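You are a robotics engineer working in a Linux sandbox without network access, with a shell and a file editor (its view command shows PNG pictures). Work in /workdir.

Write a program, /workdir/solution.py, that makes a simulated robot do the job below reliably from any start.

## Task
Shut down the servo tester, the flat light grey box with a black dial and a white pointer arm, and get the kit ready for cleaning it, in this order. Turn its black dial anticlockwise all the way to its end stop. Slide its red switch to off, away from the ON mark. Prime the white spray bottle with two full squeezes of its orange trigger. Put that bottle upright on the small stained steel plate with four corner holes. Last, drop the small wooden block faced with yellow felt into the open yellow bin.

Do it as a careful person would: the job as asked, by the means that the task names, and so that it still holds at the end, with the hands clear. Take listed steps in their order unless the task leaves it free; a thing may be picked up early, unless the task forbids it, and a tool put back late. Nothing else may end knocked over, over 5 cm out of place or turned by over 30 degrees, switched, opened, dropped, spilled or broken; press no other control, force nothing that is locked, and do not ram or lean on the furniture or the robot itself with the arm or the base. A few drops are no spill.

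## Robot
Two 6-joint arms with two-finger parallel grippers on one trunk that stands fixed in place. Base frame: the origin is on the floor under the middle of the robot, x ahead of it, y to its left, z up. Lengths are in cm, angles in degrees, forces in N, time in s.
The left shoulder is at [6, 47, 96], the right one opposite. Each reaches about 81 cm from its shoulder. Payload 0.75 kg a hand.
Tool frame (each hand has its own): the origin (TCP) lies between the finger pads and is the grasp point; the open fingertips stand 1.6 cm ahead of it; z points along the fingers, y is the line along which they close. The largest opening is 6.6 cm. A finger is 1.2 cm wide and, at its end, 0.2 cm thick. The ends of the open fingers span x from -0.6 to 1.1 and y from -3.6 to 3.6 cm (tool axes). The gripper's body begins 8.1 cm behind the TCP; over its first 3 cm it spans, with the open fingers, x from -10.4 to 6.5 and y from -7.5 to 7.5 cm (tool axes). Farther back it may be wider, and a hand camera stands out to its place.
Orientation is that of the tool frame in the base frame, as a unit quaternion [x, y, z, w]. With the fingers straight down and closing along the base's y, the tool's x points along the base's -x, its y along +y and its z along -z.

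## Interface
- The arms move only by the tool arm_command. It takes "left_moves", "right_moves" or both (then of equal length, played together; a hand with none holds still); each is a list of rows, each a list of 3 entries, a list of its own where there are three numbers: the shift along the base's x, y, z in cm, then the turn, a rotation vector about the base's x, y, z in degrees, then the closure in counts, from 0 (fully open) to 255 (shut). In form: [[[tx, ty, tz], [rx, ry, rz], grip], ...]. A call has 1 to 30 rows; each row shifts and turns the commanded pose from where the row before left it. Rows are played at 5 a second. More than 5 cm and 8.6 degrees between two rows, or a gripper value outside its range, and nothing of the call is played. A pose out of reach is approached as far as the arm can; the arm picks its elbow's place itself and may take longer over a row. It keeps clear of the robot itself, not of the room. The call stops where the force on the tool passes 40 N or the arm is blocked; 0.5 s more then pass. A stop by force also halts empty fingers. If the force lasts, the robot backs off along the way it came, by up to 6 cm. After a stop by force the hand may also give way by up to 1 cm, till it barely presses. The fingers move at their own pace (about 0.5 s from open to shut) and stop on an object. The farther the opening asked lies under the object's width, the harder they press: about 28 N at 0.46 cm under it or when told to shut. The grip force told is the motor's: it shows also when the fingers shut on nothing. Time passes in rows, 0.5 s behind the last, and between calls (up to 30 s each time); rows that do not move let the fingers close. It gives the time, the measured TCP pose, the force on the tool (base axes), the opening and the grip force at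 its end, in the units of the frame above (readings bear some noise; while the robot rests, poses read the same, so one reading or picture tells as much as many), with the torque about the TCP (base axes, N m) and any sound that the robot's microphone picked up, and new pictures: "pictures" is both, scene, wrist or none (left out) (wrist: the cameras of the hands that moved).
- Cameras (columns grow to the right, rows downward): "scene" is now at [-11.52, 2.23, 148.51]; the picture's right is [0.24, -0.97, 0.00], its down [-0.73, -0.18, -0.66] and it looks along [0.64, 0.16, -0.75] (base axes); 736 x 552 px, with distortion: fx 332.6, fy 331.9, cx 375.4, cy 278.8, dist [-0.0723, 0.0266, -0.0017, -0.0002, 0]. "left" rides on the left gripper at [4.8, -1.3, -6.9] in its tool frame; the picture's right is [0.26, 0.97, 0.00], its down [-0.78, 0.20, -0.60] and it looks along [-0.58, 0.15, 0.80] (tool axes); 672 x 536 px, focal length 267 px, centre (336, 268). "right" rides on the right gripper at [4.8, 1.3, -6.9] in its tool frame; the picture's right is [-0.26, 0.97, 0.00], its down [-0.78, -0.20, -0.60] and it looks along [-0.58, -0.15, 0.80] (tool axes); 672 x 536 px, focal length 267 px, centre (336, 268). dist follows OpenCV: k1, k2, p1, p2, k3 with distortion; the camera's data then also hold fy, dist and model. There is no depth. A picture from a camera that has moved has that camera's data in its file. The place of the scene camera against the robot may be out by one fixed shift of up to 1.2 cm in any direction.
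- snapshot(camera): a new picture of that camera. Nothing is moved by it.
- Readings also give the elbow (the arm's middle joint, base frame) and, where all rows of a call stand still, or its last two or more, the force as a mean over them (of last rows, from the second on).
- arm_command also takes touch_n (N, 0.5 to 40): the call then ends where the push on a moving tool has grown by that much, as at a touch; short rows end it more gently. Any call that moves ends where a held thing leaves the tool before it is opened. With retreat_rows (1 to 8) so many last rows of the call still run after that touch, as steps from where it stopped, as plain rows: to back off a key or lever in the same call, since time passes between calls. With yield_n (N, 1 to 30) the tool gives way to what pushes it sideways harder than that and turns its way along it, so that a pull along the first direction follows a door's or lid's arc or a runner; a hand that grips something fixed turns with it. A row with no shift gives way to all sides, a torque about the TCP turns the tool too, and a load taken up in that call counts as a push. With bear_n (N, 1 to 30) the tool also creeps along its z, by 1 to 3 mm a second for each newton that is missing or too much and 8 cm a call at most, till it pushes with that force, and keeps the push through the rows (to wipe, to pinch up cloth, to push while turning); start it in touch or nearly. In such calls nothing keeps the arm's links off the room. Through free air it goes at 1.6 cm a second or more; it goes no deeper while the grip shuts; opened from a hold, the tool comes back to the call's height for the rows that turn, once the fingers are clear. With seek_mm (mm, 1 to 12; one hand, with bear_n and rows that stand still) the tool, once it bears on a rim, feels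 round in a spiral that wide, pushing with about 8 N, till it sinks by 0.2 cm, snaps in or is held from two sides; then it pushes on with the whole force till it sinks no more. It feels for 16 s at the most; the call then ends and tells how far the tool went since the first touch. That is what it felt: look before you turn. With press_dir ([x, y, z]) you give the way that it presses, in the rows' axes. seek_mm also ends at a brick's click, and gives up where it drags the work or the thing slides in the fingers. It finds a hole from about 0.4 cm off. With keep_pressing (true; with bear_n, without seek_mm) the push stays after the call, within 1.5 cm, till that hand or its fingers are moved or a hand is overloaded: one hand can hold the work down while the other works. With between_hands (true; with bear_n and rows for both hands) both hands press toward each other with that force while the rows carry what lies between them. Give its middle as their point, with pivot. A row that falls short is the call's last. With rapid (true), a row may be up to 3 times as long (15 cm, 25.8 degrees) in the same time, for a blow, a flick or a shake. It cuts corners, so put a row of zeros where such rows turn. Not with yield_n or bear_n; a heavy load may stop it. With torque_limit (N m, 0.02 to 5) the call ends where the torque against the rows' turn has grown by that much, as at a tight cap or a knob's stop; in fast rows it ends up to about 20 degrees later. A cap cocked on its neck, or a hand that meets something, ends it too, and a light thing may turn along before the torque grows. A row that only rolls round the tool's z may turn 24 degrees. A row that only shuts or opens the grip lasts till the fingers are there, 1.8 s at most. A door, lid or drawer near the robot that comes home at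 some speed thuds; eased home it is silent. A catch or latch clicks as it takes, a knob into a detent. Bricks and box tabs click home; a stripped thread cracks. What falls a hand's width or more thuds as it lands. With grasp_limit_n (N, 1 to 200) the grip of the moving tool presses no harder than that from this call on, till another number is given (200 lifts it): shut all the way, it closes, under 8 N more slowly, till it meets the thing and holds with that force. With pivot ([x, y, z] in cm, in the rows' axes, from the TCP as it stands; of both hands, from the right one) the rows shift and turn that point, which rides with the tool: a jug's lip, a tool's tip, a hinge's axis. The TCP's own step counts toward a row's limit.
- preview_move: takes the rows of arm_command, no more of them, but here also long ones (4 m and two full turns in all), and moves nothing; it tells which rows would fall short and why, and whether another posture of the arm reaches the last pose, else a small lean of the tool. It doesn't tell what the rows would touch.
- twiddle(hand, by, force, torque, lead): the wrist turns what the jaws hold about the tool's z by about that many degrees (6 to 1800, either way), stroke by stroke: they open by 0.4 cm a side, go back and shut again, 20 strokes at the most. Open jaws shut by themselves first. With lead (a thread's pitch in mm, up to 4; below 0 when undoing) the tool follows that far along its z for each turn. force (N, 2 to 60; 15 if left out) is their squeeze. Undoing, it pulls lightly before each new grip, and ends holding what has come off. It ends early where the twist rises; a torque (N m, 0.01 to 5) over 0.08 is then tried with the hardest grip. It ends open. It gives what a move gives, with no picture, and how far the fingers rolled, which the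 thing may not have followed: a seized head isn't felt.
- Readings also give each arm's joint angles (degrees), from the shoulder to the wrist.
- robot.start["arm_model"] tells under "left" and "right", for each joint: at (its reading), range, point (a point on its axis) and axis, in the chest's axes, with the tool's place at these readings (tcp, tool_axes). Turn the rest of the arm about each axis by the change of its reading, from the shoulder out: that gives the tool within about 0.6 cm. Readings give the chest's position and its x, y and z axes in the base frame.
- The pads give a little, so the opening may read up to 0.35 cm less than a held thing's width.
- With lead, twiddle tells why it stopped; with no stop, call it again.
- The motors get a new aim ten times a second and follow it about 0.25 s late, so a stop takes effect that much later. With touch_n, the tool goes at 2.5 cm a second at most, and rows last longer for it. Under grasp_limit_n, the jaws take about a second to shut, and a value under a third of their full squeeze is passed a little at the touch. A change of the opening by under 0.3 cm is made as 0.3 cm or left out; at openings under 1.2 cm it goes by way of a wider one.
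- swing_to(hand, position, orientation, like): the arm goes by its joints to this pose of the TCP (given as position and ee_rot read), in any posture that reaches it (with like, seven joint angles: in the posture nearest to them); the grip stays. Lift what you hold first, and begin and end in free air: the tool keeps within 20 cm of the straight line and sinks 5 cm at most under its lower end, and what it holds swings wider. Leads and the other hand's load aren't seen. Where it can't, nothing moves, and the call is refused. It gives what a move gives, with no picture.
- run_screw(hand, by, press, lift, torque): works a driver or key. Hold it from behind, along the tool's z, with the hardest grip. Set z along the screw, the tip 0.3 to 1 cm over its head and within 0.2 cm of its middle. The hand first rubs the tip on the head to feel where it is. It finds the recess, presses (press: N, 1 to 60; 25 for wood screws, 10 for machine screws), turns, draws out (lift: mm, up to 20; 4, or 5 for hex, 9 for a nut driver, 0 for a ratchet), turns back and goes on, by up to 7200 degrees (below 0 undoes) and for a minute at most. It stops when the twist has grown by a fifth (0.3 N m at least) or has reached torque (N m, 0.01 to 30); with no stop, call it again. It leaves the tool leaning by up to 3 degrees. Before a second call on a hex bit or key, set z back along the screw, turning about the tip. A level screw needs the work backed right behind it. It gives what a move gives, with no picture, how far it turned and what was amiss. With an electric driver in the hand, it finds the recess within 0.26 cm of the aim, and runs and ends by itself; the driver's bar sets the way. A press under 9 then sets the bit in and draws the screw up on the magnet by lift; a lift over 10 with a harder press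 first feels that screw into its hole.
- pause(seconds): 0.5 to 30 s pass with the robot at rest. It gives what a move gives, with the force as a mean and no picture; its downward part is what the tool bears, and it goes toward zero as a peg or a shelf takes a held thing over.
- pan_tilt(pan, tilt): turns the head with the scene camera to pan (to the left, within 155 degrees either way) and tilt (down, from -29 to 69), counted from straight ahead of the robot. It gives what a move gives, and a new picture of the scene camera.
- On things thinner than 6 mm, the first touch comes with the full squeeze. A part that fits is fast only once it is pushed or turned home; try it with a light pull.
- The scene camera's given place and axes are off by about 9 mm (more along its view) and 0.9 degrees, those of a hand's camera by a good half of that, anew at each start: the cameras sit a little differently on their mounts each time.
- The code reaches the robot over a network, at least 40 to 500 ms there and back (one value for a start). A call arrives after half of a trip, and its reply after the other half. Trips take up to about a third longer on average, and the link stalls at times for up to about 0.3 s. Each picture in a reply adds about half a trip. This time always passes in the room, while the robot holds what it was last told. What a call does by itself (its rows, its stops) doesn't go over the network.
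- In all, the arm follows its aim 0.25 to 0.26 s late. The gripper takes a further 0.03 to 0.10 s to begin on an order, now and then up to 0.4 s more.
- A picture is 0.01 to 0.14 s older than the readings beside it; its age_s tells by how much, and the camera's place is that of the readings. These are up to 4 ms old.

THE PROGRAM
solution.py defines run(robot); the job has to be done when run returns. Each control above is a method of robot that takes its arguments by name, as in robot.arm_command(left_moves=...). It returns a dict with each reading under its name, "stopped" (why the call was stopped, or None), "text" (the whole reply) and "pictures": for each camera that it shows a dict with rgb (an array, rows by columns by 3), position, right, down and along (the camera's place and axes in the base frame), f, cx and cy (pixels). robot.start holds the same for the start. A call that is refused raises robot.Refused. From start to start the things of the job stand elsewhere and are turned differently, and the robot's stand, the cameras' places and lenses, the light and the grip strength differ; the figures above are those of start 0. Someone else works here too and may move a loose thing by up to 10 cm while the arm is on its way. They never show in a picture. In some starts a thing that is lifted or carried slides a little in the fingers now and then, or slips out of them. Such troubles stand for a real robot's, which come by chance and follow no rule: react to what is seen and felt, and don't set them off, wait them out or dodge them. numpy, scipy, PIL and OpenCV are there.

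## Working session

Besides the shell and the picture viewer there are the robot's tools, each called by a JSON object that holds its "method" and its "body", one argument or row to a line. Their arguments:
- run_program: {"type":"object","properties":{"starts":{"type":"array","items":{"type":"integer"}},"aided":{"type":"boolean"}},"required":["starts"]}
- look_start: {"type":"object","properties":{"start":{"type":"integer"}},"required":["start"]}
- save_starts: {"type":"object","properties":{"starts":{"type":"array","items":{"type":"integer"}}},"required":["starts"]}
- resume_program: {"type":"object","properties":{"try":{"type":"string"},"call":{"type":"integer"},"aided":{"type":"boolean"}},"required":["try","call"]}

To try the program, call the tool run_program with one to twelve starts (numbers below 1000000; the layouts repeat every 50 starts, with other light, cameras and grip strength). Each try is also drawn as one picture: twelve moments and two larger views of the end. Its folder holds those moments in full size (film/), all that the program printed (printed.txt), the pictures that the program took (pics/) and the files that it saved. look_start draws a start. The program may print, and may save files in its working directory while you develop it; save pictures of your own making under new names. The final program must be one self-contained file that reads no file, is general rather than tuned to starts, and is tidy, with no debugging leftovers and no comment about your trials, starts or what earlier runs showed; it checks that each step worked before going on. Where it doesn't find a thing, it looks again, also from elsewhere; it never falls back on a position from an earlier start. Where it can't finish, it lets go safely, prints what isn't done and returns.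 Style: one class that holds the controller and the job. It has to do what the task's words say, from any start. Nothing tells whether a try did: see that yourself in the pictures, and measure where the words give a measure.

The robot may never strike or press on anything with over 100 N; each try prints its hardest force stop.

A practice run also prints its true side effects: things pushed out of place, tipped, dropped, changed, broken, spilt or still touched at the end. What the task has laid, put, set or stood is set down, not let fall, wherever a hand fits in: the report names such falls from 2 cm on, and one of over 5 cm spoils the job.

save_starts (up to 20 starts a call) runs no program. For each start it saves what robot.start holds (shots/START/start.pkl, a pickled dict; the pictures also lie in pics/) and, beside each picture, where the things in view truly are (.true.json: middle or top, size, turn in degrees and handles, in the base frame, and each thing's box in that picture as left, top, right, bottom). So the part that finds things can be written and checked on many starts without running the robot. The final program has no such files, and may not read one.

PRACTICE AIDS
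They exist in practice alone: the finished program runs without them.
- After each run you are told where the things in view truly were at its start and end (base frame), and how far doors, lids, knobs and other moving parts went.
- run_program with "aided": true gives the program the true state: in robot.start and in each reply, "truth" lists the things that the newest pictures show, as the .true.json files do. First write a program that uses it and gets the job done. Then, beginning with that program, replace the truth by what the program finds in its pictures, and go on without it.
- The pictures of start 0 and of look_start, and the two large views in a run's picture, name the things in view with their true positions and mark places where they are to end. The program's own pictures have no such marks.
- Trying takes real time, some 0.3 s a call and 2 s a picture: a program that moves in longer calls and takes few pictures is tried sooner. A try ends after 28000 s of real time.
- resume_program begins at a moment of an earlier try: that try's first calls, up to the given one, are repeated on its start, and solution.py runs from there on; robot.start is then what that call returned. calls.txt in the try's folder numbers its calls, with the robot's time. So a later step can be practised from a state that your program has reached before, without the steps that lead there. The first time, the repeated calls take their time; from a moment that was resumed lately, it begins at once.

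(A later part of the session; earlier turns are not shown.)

```bash
cd /workdir && ls && wc -l src/* && cat build.sh && cat src/a_base.py
```

```text
build.sh
crop.py
dev
fit_block.png
fit_bottle.png
fit_tester.png
lg.sh
m.png
m2.png
m3.png
mont.py
pics
runs
shots
solution.py
src
src_v1
src_v2
start0
tab.py
  437 src/a_base.py
  116 src/b_arm.py
  490 src/c_job.py
  324 src/d_steps.py
 1367 total
#!/bin/bash
cd /workdir
python - "$1" <<'PY'
import sys
r=lambda n:open(f'/workdir/src/{n}.py').read()
s=r('a_base')+'\n\n'+r('b_arm')+'\n\n'+r('c_job')+'\n'+r('d_steps')
if sys.argv[1]=='dev':
    h=open('/workdir/dev/hook.py').read()
    s+=h+"\n\n_print=print\n_log=open('log.txt','w')\ndef print(*a,**k):\n    k.pop('flush',None); k.pop('file',None); _print(*a,file=_log,flush=True,**k)\n    if str(a[0]).startswith(('Setback','Not done','All done')): _print(*a)\n"
open('/workdir/solution.py','w').write(s); compile(s,'s','exec'); print(len(s.splitlines()),'lines')
PY
"""Shut down the servo tester and get the cleaning kit ready.

Things are found by fitting the outlines of simple solid models to the pictures: first in the
scene picture, then more finely, again and again, with the camera of the hand that works on them.
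Lengths are in cm, angles in degrees, poses are 4 x 4 matrices in the base frame.
"""
from itertools import islice, pairwise, product
from types import SimpleNamespace as Record

import cv2
import numpy as np
from numpy.linalg import inv, norm
from scipy.spatial import ConvexHull
from scipy.spatial.transform import Rotation

# ---------------------------------------------------------------- poses


def shift(x, y=0.0, z=0.0):
    pose = np.eye(4)
    pose[:3, 3] = x if np.ndim(x) else (x, y, z)
    return pose


def turn(axis, degrees):
    """Pose (or a stack of poses) turned about an axis."""
    i, j = {'x': (1, 2), 'y': (2, 0), 'z': (0, 1)}[axis]
    c, s = np.cos(np.radians(degrees)), np.sin(np.radians(degrees))
    pose = np.tile(np.eye(4), np.shape(degrees) + (1, 1))
    pose[..., i, i], pose[..., i, j], pose[..., j, i], pose[..., j, j] = c, -s, s, c
    return pose


def twist(six):
    """Pose (or a stack of poses) from a shift and a rotation vector."""
    six = np.asarray(six, float)
    pose = np.tile(np.eye(4), six.shape[:-1] + (1, 1))
    pose[..., :3, :3] = Rotation.from_rotvec(np.radians(six[..., 3:])).as_matrix()
    pose[..., :3, 3] = six[..., :3]
    return pose


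def step_between(a, b):
    """Shift and rotation vector, in base axes, that lead from pose a to pose b."""
    spin = Rotation.from_matrix(b[:3, :3] @ a[:3, :3].T).as_rotvec(degrees=True)
    return b[:3, 3] - a[:3, 3], spin


def between(a, b, share):
    """The pose (or poses) at that share of the straight way from a to b."""
    pose = twist(np.multiply.outer(share, np.concatenate(step_between(a, b))))
    pose[..., :3, :3] = pose[..., :3, :3] @ a[:3, :3]
    pose[..., :3, 3] += a[:3, 3]
    return pose


def straight(poses, pace):
    """Poses along straight lines through the given ones, at most pace cm or twice as many degrees apart."""
    path = [poses[0]]
    for a, b in pairwise(poses):
        move, spin = step_between(a, b)
        count = int(max(norm(move), norm(spin) / 2) / pace) + 1
        path.extend(between(a, b, np.arange(1, count + 1) / count))


def apply(pose, points):
    return np.asarray(points) @ np.swapaxes(pose[..., :3, :3], -1, -2) + pose[..., None, :3, 3]


def bearing(vector):
    return np.degrees(np.arctan2(vector[..., 1], vector[..., 0]))


def wrap(degrees, period=360):
    return (degrees + period / 2) % period - period / 2


def tilt_of(pose):
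    return np.degrees(np.arccos(np.clip(pose[2, 2], -1, 1)))


def tool_pose(position, heading, lean):
    """Fingers closing level, pointing down and raised by lean toward the heading."""
    return shift(position) @ turn('z', heading) @ turn('y', 180 - lean)


# ---------------------------------------------------------------- models

BENCH_Z = 90.0

# How a material differs from what lies round it, as weights on log red, green and blue.
# Any other material shows by contrast of whatever kind.
CONTRAST = {'black': (-0.6, -0.6, -0.6), 'panel': (-6, 0, 6.5), 'red': (1.6, -1.6, 0),
            'orange': (1.6, 0, -1.6), 'yellow': (0, 2, -2.3), 'wood': (2, -0.5, -2.5)}

# Each material's colour against the bench's (brightness, red over green, green over blue), with its spread.
COLOUR_AXES = np.array([[1 / 3, 1, 0], [1 / 3, -1, 1], [1 / 3, 0, -1]], np.float32)
COLOURS = {'bench': ((-0.1, 0, 0), (0.3, 0.04, 0.05)),
           'panel': ((0.05, -0.06, -0.06), (0.2, 0.04, 0.04)),
           'black': ((-1.2, -0.03, -0.08), (0.5, 0.1, 0.1)),
           'red': ((-0.65, 0.65, -0.1), (0.4, 0.25, 0.15)),
           'white': ((-0.2, -0.04, -0.03), (0.25, 0.04, 0.05)),
           'orange': ((-0.75, 0.4, 0.7), (0.45, 0.15, 0.3)),
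           'steel': ((-0.32, -0.05, -0.08), (0.15, 0.04, 0.04)),
           'wood': ((-0.55, 0.19, 0.17), (0.25, 0.06, 0.08)),
           'felt': ((-0.8, 0.03, 0.32), (0.3, 0.06, 0.13)),
           'yellow': ((-0.8, 0.17, 1.05), (0.4, 0.1, 0.35))}


def solid(points, material):
    hull = ConvexHull(np.asarray(points, float))
    return Record(points=hull.points[hull.vertices], material=material, area=hull.area,
                  planes=np.unique(hull.equations.round(5), axis=0))


def slab(x, y, z, material, radius=0.0):
    """Box over the given ranges, its upright edges rounded by radius."""
    angles = np.radians(np.arange(11.25, 360, 22.5))
    ring = [[np.where(v > 0, high - radius, low + radius) + 1.02 * radius * v
             for v, (low, high) in ((np.cos(a), x), (np.sin(a), y))] for a in angles]
    return solid([(*point, level) for point in ring for level in z], material)


def lathe(x, y, rings, material, power=2.0):
    """Upright round body; a ring is (z, radius) or (z, half length, half width)."""
    angles = np.radians(np.arange(0, 360, 15))
    c, s = (np.sign(v) * abs(v) ** (2 / power) for v in (np.cos(angles), np.sin(angles)))
    return solid(np.vstack([np.c_[x + r[1] * c, y + r[-1] * s, np.full(len(c), r[0])]
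                            for r in rings]), material)


def prism(profile, half_width, material):
    return solid([(x, y, z) for x, z in profile for y in (-half_width, half_width)], material)


DIAL = np.array([-0.6, 3.9, 4.65])
SWITCH_ON = np.array([-2.4, 7.4, 4.32])
SWITCH_TRAVEL = 1.0


def tester_model(slid=0.0):
    x, y, z = SWITCH_ON - (slid, 0, 0)
    knob = [(DIAL[2] + 0.55 * np.sin(a), 1.2 * np.cos(a))
            for a in np.radians([-70, -40, -15, 15, 40, 70])]
    return [slab((-5, 5), (-8.5, 8.5), (0, 3.05), 'black', 0.3),
            slab((-4.95, 4.95), (-8.45, 8.45), (3, 3.2), 'panel', 0.3),
            slab((-4.58, -2.64), (-6.84, -0.77), (3.1, 3.33), 'black', 0.08),
            lathe(-3.5, 0.78, [(3.1, 0.88), (3.54, 0.88)], 'black'),
            slab((-4.18, -1.62), (6.68, 8.33), (3.1, 3.31), 'black', 0.15),
            slab((-1.13, 0.74), (-5.68, -1.02), (3.1, 5.3), 'black'),
            lathe(*DIAL[:2], [(3.1, 0.52), (DIAL[2], 0.52)], 'black'),
            lathe(*DIAL[:2], knob, 'black'),
            slab((x - 0.57, x + 0.57), (y - 0.75, y + 0.75), (3.2, z), 'red', 0.15)]


def bottle_model():
    """Origin under the neck, x toward the nozzle."""
    body = [(0, 3.8, 2.25), (0.5, 4.19, 2.6), (7.7, 4.19, 2.6), (8.9, 3.89, 2.45), (13.67, 1.49, 1.44)]
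    return [lathe(0, 0, body, 'white', 2.3),
            lathe(0, 0, [(12, 1.39), (16.44, 1.39)], 'white'),
            prism([(-4.06, 18.46), (-3.66, 18.36), (-1.9, 19.2), (-2.5, 22.5), (-3.2, 21.5)], 1.1, 'white'),
            prism([(-1.9, 19.2), (1, 19.3), (4.49, 20.3), (4.49, 22.2), (4.2, 22.5), (-2.4, 22.5)],
                  1.1, 'white'),
            lathe(0, 0, [(18.15, 1.0), (19.5, 1.0)], 'orange'),
            lathe(0, 0, [(16.44, 1.55), (18.25, 1.55)], 'orange'),
            slab((4.4, 5.94), (-0.63, 0.63), (20.69, 22.27), 'orange'),
            prism([(3.39, 20.3), (3.92, 20.3), (4.64, 17.83), (4.09, 17.83)], 0.59, 'orange'),
            prism([(3.91, 15.72), (4.32, 15.72), (4.64, 17.83), (4.09, 17.83)], 0.59, 'orange')]


def plate_model():
    holes = [lathe(x, y, [(0.3, 0.38), (0.51, 0.38)], 'black') for x in (-5.9, 5.9) for y in (-3.5, 3.5)]
    return [slab((-7.35, 7.35), (-4.85, 4.85), (0, 0.5), 'steel', 1.2)] + holes


def block_model():
    top = np.vstack([slab((-3.5, 3.5), (-2.25, 2.25), (2.2, 3.4), 'wood', 0.35).points,
                     slab((-3.2, 3.2), (-1.95, 1.95), (3.6, 3.7), 'wood', 0.2).points])
    return [slab((-3.42, 3.42), (-2.12, 2.12), (0, 2.2), 'felt', 0.1), solid(top, 'wood')]


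def bin_model():
    return [solid(np.vstack([slab((-5.5, 5.5), (-3.4, 3.4), (0, 1), 'yellow', 1).points,
                             slab((-5.6, 5.6), (-3.6, 3.6), (4, 5.2), 'yellow', 1).points]), 'yellow')]


def finger_model(gap):
    """Both fingers in the tool frame; their roots only hide things."""
    sections = ((1.6, (-0.2, 0.77), (0.01, 0.16)), (-3.8, (-2.1, 1.83), (0.52, 2.58)))
    blades = [solid([(x, side * (gap / 2 + y), z) for z, xs, ys in sections for x in xs for y in ys],
                    'finger') for side in (-1, 1)]
    roots = [slab((-2.2, 2), sorted(side * (gap / 2 + y) for y in (0.4, 4.2)), (-8, -3.3), None)
             for side in (-1, 1)]
    return blades + roots


# ---------------------------------------------------------------- pictures


def view_of(picture):
    pose = shift(np.array(picture['position'], float))
    axes = np.array([picture['right'], picture['down'], picture['along']]).T
    pose[:3, :3] = Rotation.from_matrix(axes).as_matrix()
    smooth = cv2.GaussianBlur(picture['rgb'].astype(np.float32), (0, 0), 0.7)
    hidden = np.ones(smooth.shape[:2], np.uint8)
    hidden[4:-4, 4:-4] = 0
    return Record(log=np.log(smooth + 15), hidden=hidden, pose=pose,
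                  focus=np.array([picture['f'], picture.get('fy', picture['f'])]),
                  centre=np.array([picture['cx'], picture['cy']]),
                  dist=np.array(picture.get('dist', np.zeros(5)), float))


def project(view, points):
    """Pixels of points that are given in the camera's frame."""
    depth = np.maximum(points[..., 2], 0.5)
    x, y = points[..., 0] / depth, points[..., 1] / depth
    if view.dist.any():
        k1, k2, p1, p2, k3 = view.dist
        r = np.minimum(x * x + y * y, 3)
        x, y = x * k + 2 * p1 * x * y + p2 * (r + 2 * x * x), y * k + p1 * (r + 2 * y * y) + 2 * p2 * x * y
    return np.stack([x, y], -1) * view.focus + view.centre


def sample(image, pixels):
    grid = np.atleast_2d(pixels[..., 0]).astype(np.float32), np.atleast_2d(pixels[..., 1]).astype(np.float32)
    values = cv2.remap(image, *grid, cv2.INTER_LINEAR, borderMode=cv2.BORDER_REPLICATE)
    return values.reshape(pixels.shape[:-1] + image.shape[2:])


def hide(view, parts, placed, rim):
    """Mark what the parts cover as not to be used; placed is their pose in the camera's frame."""
    for part in parts:
        hull = cv2.convexHull(project(view, apply(placed, part.points)).astype(np.int32))
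        cv2.fillConvexPoly(view.hidden, hull, 1)
        cv2.polylines(view.hidden, [hull], True, 1, 2 * rim)


def first_hit(parts, eye, targets):
    """Number of the part that the ray from the eye through each target meets first, or -1."""
    depth = np.full((len(parts) + 1, len(targets)), 1e9)
    for i, part in enumerate(parts):
        slope = (targets - eye) @ part.planes[:, :3].T
        meet = -(part.planes[:, :3] @ eye + part.planes[:, 3]) / np.where(abs(slope) < 1e-9, 1e-9, slope)
        near, far = np.where(slope < 0, meet, 0).max(1), np.where(slope >= 0, meet, np.inf).min(1)
        depth[i + 1] = np.where(near < far, near, np.inf)
    return depth.argmin(0) - 1


def outline(parts, view, placed, count):
    """Points on the model's visible edges, their outward directions in the picture and their contrasts."""
    edges = [np.zeros((1, 9))]
    for i, part in enumerate(parts):
        corners = apply(placed, part.points)
        if part.material and corners[:, 2].min() > 0.6:
            pixels = project(view, corners)
            a = cv2.convexHull(pixels.astype(np.float32), returnPoints=False).ravel()
            b = np.roll(a, -1)
            edges.append(np.c_[part.points[a], part.points[b], pixels[b] - pixels[a], np.full(len(a), i)])
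    edges = np.vstack(edges)
    size = np.array(view.hidden.shape[::-1])
    lengths = norm(edges[:, 6:8], axis=1) + 1e-9
    ends = np.cumsum(lengths)
    along = np.arange(0.5, ends[-1], 1.5)
    k = np.searchsorted(ends, along)
    share = ((ends[k] - along) / lengths[k])[:, None]
    points = edges[k, :3] * share + edges[k, 3:6] * (1 - share)
    chosen = np.flatnonzero((abs(project(view, apply(placed, points)) - size / 2) < size / 2).all(1))
    chosen = chosen[::len(chosen) // count + 1]
    k, points = k[chosen], points[chosen]
    normals = edges[k][:, [7, 6]] * [1, -1] / lengths[k, None]
    owner = edges[k, 8].astype(int)
    pixel = (np.c_[normals, np.zeros(len(k))] * apply(placed, points)[:, 2:] / view.focus[0]) @ placed[:3, :3]
    eye = inv(placed)[:3, 3]
    inside, outside = first_hit(parts, eye, points - 0.5 * pixel), first_hit(parts, eye, points + pixel)
    materials = np.array([part.material or '' for part in parts] + [''])
    keep = (inside == owner) & (outside < owner) & (materials[outside] != materials[owner])
    weights = np.array([CONTRAST.get(part.material, (0, 0, 0)) for part in parts], np.float32)
    return points[keep], normals[keep], weights[owner[keep]]


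def edge_strength(step, weights):
    """How well the steps in log colour, inside minus outside, suit the contrasts: -1 to 1."""
    plain = 0.6 * abs(step).sum(-1) + 3 * abs(step[..., 0] - step[..., 2])
    return np.tanh(1.5 * np.where(weights.any(-1), (step * weights).sum(-1), plain))


def find_edges(view, pixels, normals, weights, reach):
    """Distance to the likeliest edge along each normal, and its strength."""
    offsets = np.arange(-reach - 2, reach + 3.0)
    profile = sample(view.log, pixels[:, None] + offsets[:, None] * normals[:, None])
    response = edge_strength(0.1 * (profile[:, :-2] - profile[:, 2:]), weights[:, None])
    before, peak, after, offsets = response[:, :-2], response[:, 1:-1], response[:, 2:], offsets[2:-2]
    strength = np.where((peak >= before) & (peak > after), np.tanh(10 * peak.clip(0)), 0)
    best = np.arange(len(pixels)), (strength * np.exp(-(offsets / reach) ** 2)).argmax(1)
    bend = np.minimum((before - 2 * peak + after)[best], -1e-7)
    return offsets[best[1]] + np.clip(0.5 * (before - after)[best] / bend, -0.5, 0.5), strength[best]


def refine(parts, view, place, cov, state, reaches):
    """Pull the model's outline onto the picture's edges, against a prior of zero mean."""
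    prior, nudges = inv(cov), 0.01 * np.eye(len(cov))
    for reach in reaches:
        points, normals, weights = outline(parts, view, place(state), 500)
        pixels = project(view, apply(place(state), points))
        seen = sample(view.hidden, pixels) == 0 if len(points) else np.zeros(0, bool)
        if seen.sum() < 15:
            return Record(state=state, cov=cov, score=0.0, seen=0.0)
        points, normals, weights, pixels = points[seen], normals[seen], weights[seen], pixels[seen]
        miss, strength = find_edges(view, pixels, normals, weights, reach)
        slope = ((project(view, apply(place(state + nudges), points)) - pixels) * normals).sum(-1).T / 0.01
        change = np.zeros(len(cov))
        for scale in np.geomspace(reach, max(reach / 4, 0.7), 4):
            weight = 0.1 * strength ** 2 / (1 + ((miss - slope @ change) / scale) ** 2) ** 2
            information = slope.T @ (slope * weight[:, None]) + prior
            change = np.linalg.solve(information, slope.T @ (weight * miss) - prior @ state)
        state = state + change
    score = np.mean(strength * np.exp(-((miss - slope @ change) / 1.5) ** 2))
    return Record(state=state, cov=inv(information), score=score, seen=seen.mean())


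def locate(parts, view, place, cov, rng, effort=8):
    """Fit the model to the picture.

    place maps states, expected to have zero mean and covariance cov, to poses in the camera's frame.
    Random states are tried in ever narrower swarms, and the best are refined.
    """
    size, root = len(cov), np.linalg.cholesky(cov)
    points, normals, weights = outline(parts, view, place(np.zeros(size)), 160)
    if len(points) < 10:
        return Record(state=np.zeros(size), cov=cov, score=0.0, seen=0.0)
    states = np.zeros((effort, size))
    for scale in (1, 0.4, 0.15):
        swarm = states[:, None] + scale * rng.standard_normal((effort, 160, size)) @ root.T
        pixels = project(view, apply(place(swarm.reshape(-1, size)), points))
        blur = np.clip(0.25 * np.median(pixels[:160].std(0)), 1.5, 8)
        step = sample(view.log, pixels - blur * normals) - sample(view.log, pixels + blur * normals)
        merit = np.where(sample(view.hidden, pixels), 0.25, edge_strength(step, weights))
        merit = merit.mean(1).reshape(effort, -1)
        states = swarm[np.arange(effort), merit.argmax(1)]
    best = states[np.argsort(-merit.max(1))[:(effort + 2) // 3]]
    reaches = (6, 4, 3, 2, 2) if effort > 1 else (4, 3, 2)
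    return max((refine(parts, view, place, cov, state, reaches) for state in best), key=lambda fit: fit.score)


def bench_grid(step):
    return np.array([(x, y, BENCH_Z) for x in np.arange(18, 85, step) for y in np.arange(-62, 62, step)])


def likeness(view):
    """For each material, a picture of how much each pixel looks like it: 0 to 1."""
    grid = bench_grid(2)
    pixels = project(view, apply(inv(view.pose), grid[(abs(grid[:, :2] - (57, 0)) < (12, 45)).all(1)]))
    tones = sample(view.log, pixels[sample(view.hidden, pixels) == 0])
    bench = np.median(tones[tones.sum(1) >= np.median(tones.sum(1))], axis=0)
    colour = (view.log - bench) @ COLOUR_AXES
    return {name: np.where(view.hidden, 0.1, np.exp(-0.5 * (((colour - mean) / spread) ** 2).sum(-1)))
            .astype(np.float32) for name, (mean, spread) in COLOURS.items()}


def colour_merit(parts, view, maps, pose, shifts, rng):
    """How well the picture's colours suit the model at pose, moved by each of the shifts."""
    points = np.vstack([rng.dirichlet(np.full(len(part.points), 4 / len(part.points)), 60) @ part.points
                        for part in parts])
    owner = np.repeat(np.arange(len(parts)), 60)
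    seen = first_hit(parts, (inv(pose) @ view.pose)[:3, 3], points) == owner
    materials = np.array([part.material for part in parts])[owner]
    areas = np.array([part.area for part in parts])[owner]
    merits, weights = [], []
    for material in np.unique(materials[seen]):
        group = seen & (materials == material)
        chosen = apply(pose, rng.choice(points[group], 24, p=areas[group] / areas[group].sum()))
        pixels = project(view, apply(inv(view.pose), chosen + shifts[:, None]))
        merits.append(sample(maps[material], pixels).mean(1))
        weights.append(areas[group].sum() ** 0.3)
    return np.exp(np.average(np.log(np.array(merits) + 0.05), axis=0, weights=weights))


def settle_on(parts, view, maps, pose, rng, effort):
    """Fit the model near pose, sliding and turning it on the level, and judge it by edges and colours."""
    def moved(state):
        spin = twist(state @ np.eye(6)[[0, 1, 5]])
        return shift(pose[:3, 3]) @ spin @ shift(-pose[:3, 3]) @ pose

    fit = locate(parts, view, lambda state: inv(view.pose) @ moved(state), np.diag([1.2, 1.2, 14]) ** 2,
                 rng, effort)
    fit.pose = moved(fit.state)
    colour = colour_merit(parts, view, maps, fit.pose, np.zeros((1, 3)), rng)[0]
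    fit.merit = fit.score * colour * min(1, fit.seen / 0.5)
    return fit


def search(parts, view, maps, rng):
    """The best fit of the model anywhere on the bench."""
    shifts = bench_grid(1.5) - (50, 0, BENCH_Z)
    poses = [shift(50, 0, BENCH_Z) @ turn('z', yaw) for yaw in range(0, 360, 20)]
    merits = np.array([colour_merit(parts, view, maps, pose, shifts, rng) for pose in poses])
    fits, worst = [], 0.5 * merits.max()
    while len(fits) < 30 and merits.max() > worst:
        i, j = np.unravel_index(merits.argmax(), merits.shape)
        fits.append(settle_on(parts, view, maps, shift(shifts[j]) @ poses[i], rng, 1))
        near = norm(shifts - shifts[j], axis=1) < 3
        merits[:, near] *= 0.97
        merits[np.ix_(np.arange(i - 1, i + 2) % len(poses), near)] = 0
    fits.sort(key=lambda fit: -fit.merit)
    return max((settle_on(parts, view, maps, fit.pose, rng, 4) for fit in fits[:3]), key=lambda fit: fit.merit)


def dial_mark(view, placed):
    """Bearing of the dial's white mark on the tester, or None if it doesn't show."""
    angles, offsets = np.arange(-180, 180, 1.5), np.linspace(-0.24, 0.24, 13)
    stripes = np.array([(r, side, 0) for side in (-0.19, 0, 0.19) for r in np.linspace(0.05, 0.85, 9)])
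    marks = np.array([apply(turn('z', angle), stripes) for angle in angles]).reshape(-1, 3)
    centres = np.array([(x, y, 0.55) for x, y in product(offsets, offsets)]) + DIAL
    pixels = project(view, apply(placed, centres[:, None] + marks))
    tone = sample(view.log, pixels).mean(-1).reshape(len(centres), len(angles), 3, -1)
    ridge = (tone[:, :, 1] - np.maximum(tone[:, :, 0], tone[:, :, 2])).mean(-1).max(0)
    return angles[ridge.argmax()] if ridge.max() > 0.25 else None


def switch_travel(view, placed, rng):
    """How far the red switch stands from ON, or None if it doesn't show."""
    knob = tester_model(SWITCH_TRAVEL / 2)[-1:]
    fit = locate(knob, view, lambda state: placed @ twist(-state * np.eye(6)[0]), np.array([[0.25]]), rng, 2)
    return SWITCH_TRAVEL / 2 + fit.state[0] if fit.score * fit.seen > 0.2 else None


def bin_filled(view, placed):
    """Whether much of the bin's inside shows another colour than its yellow."""
    inside = [(x, y, 3) for x in np.linspace(-4, 4, 17) for y in np.linspace(-2, 2, 9)]
    rim = [(x, y, 4.8) for x in np.linspace(-4.5, 4.5, 19) for y in (-3.2, 3.2)]
    yellow = []
    for points in (inside, rim):
        pixels = project(view, apply(placed, points))
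        yellow.append((sample(view.log, pixels) @ COLOUR_AXES[:, 2])[sample(view.hidden, pixels) == 0])
    return min(map(len, yellow)) > 10 and np.mean(yellow[0] < 0.55 * np.median(yellow[1])) > 0.3
```

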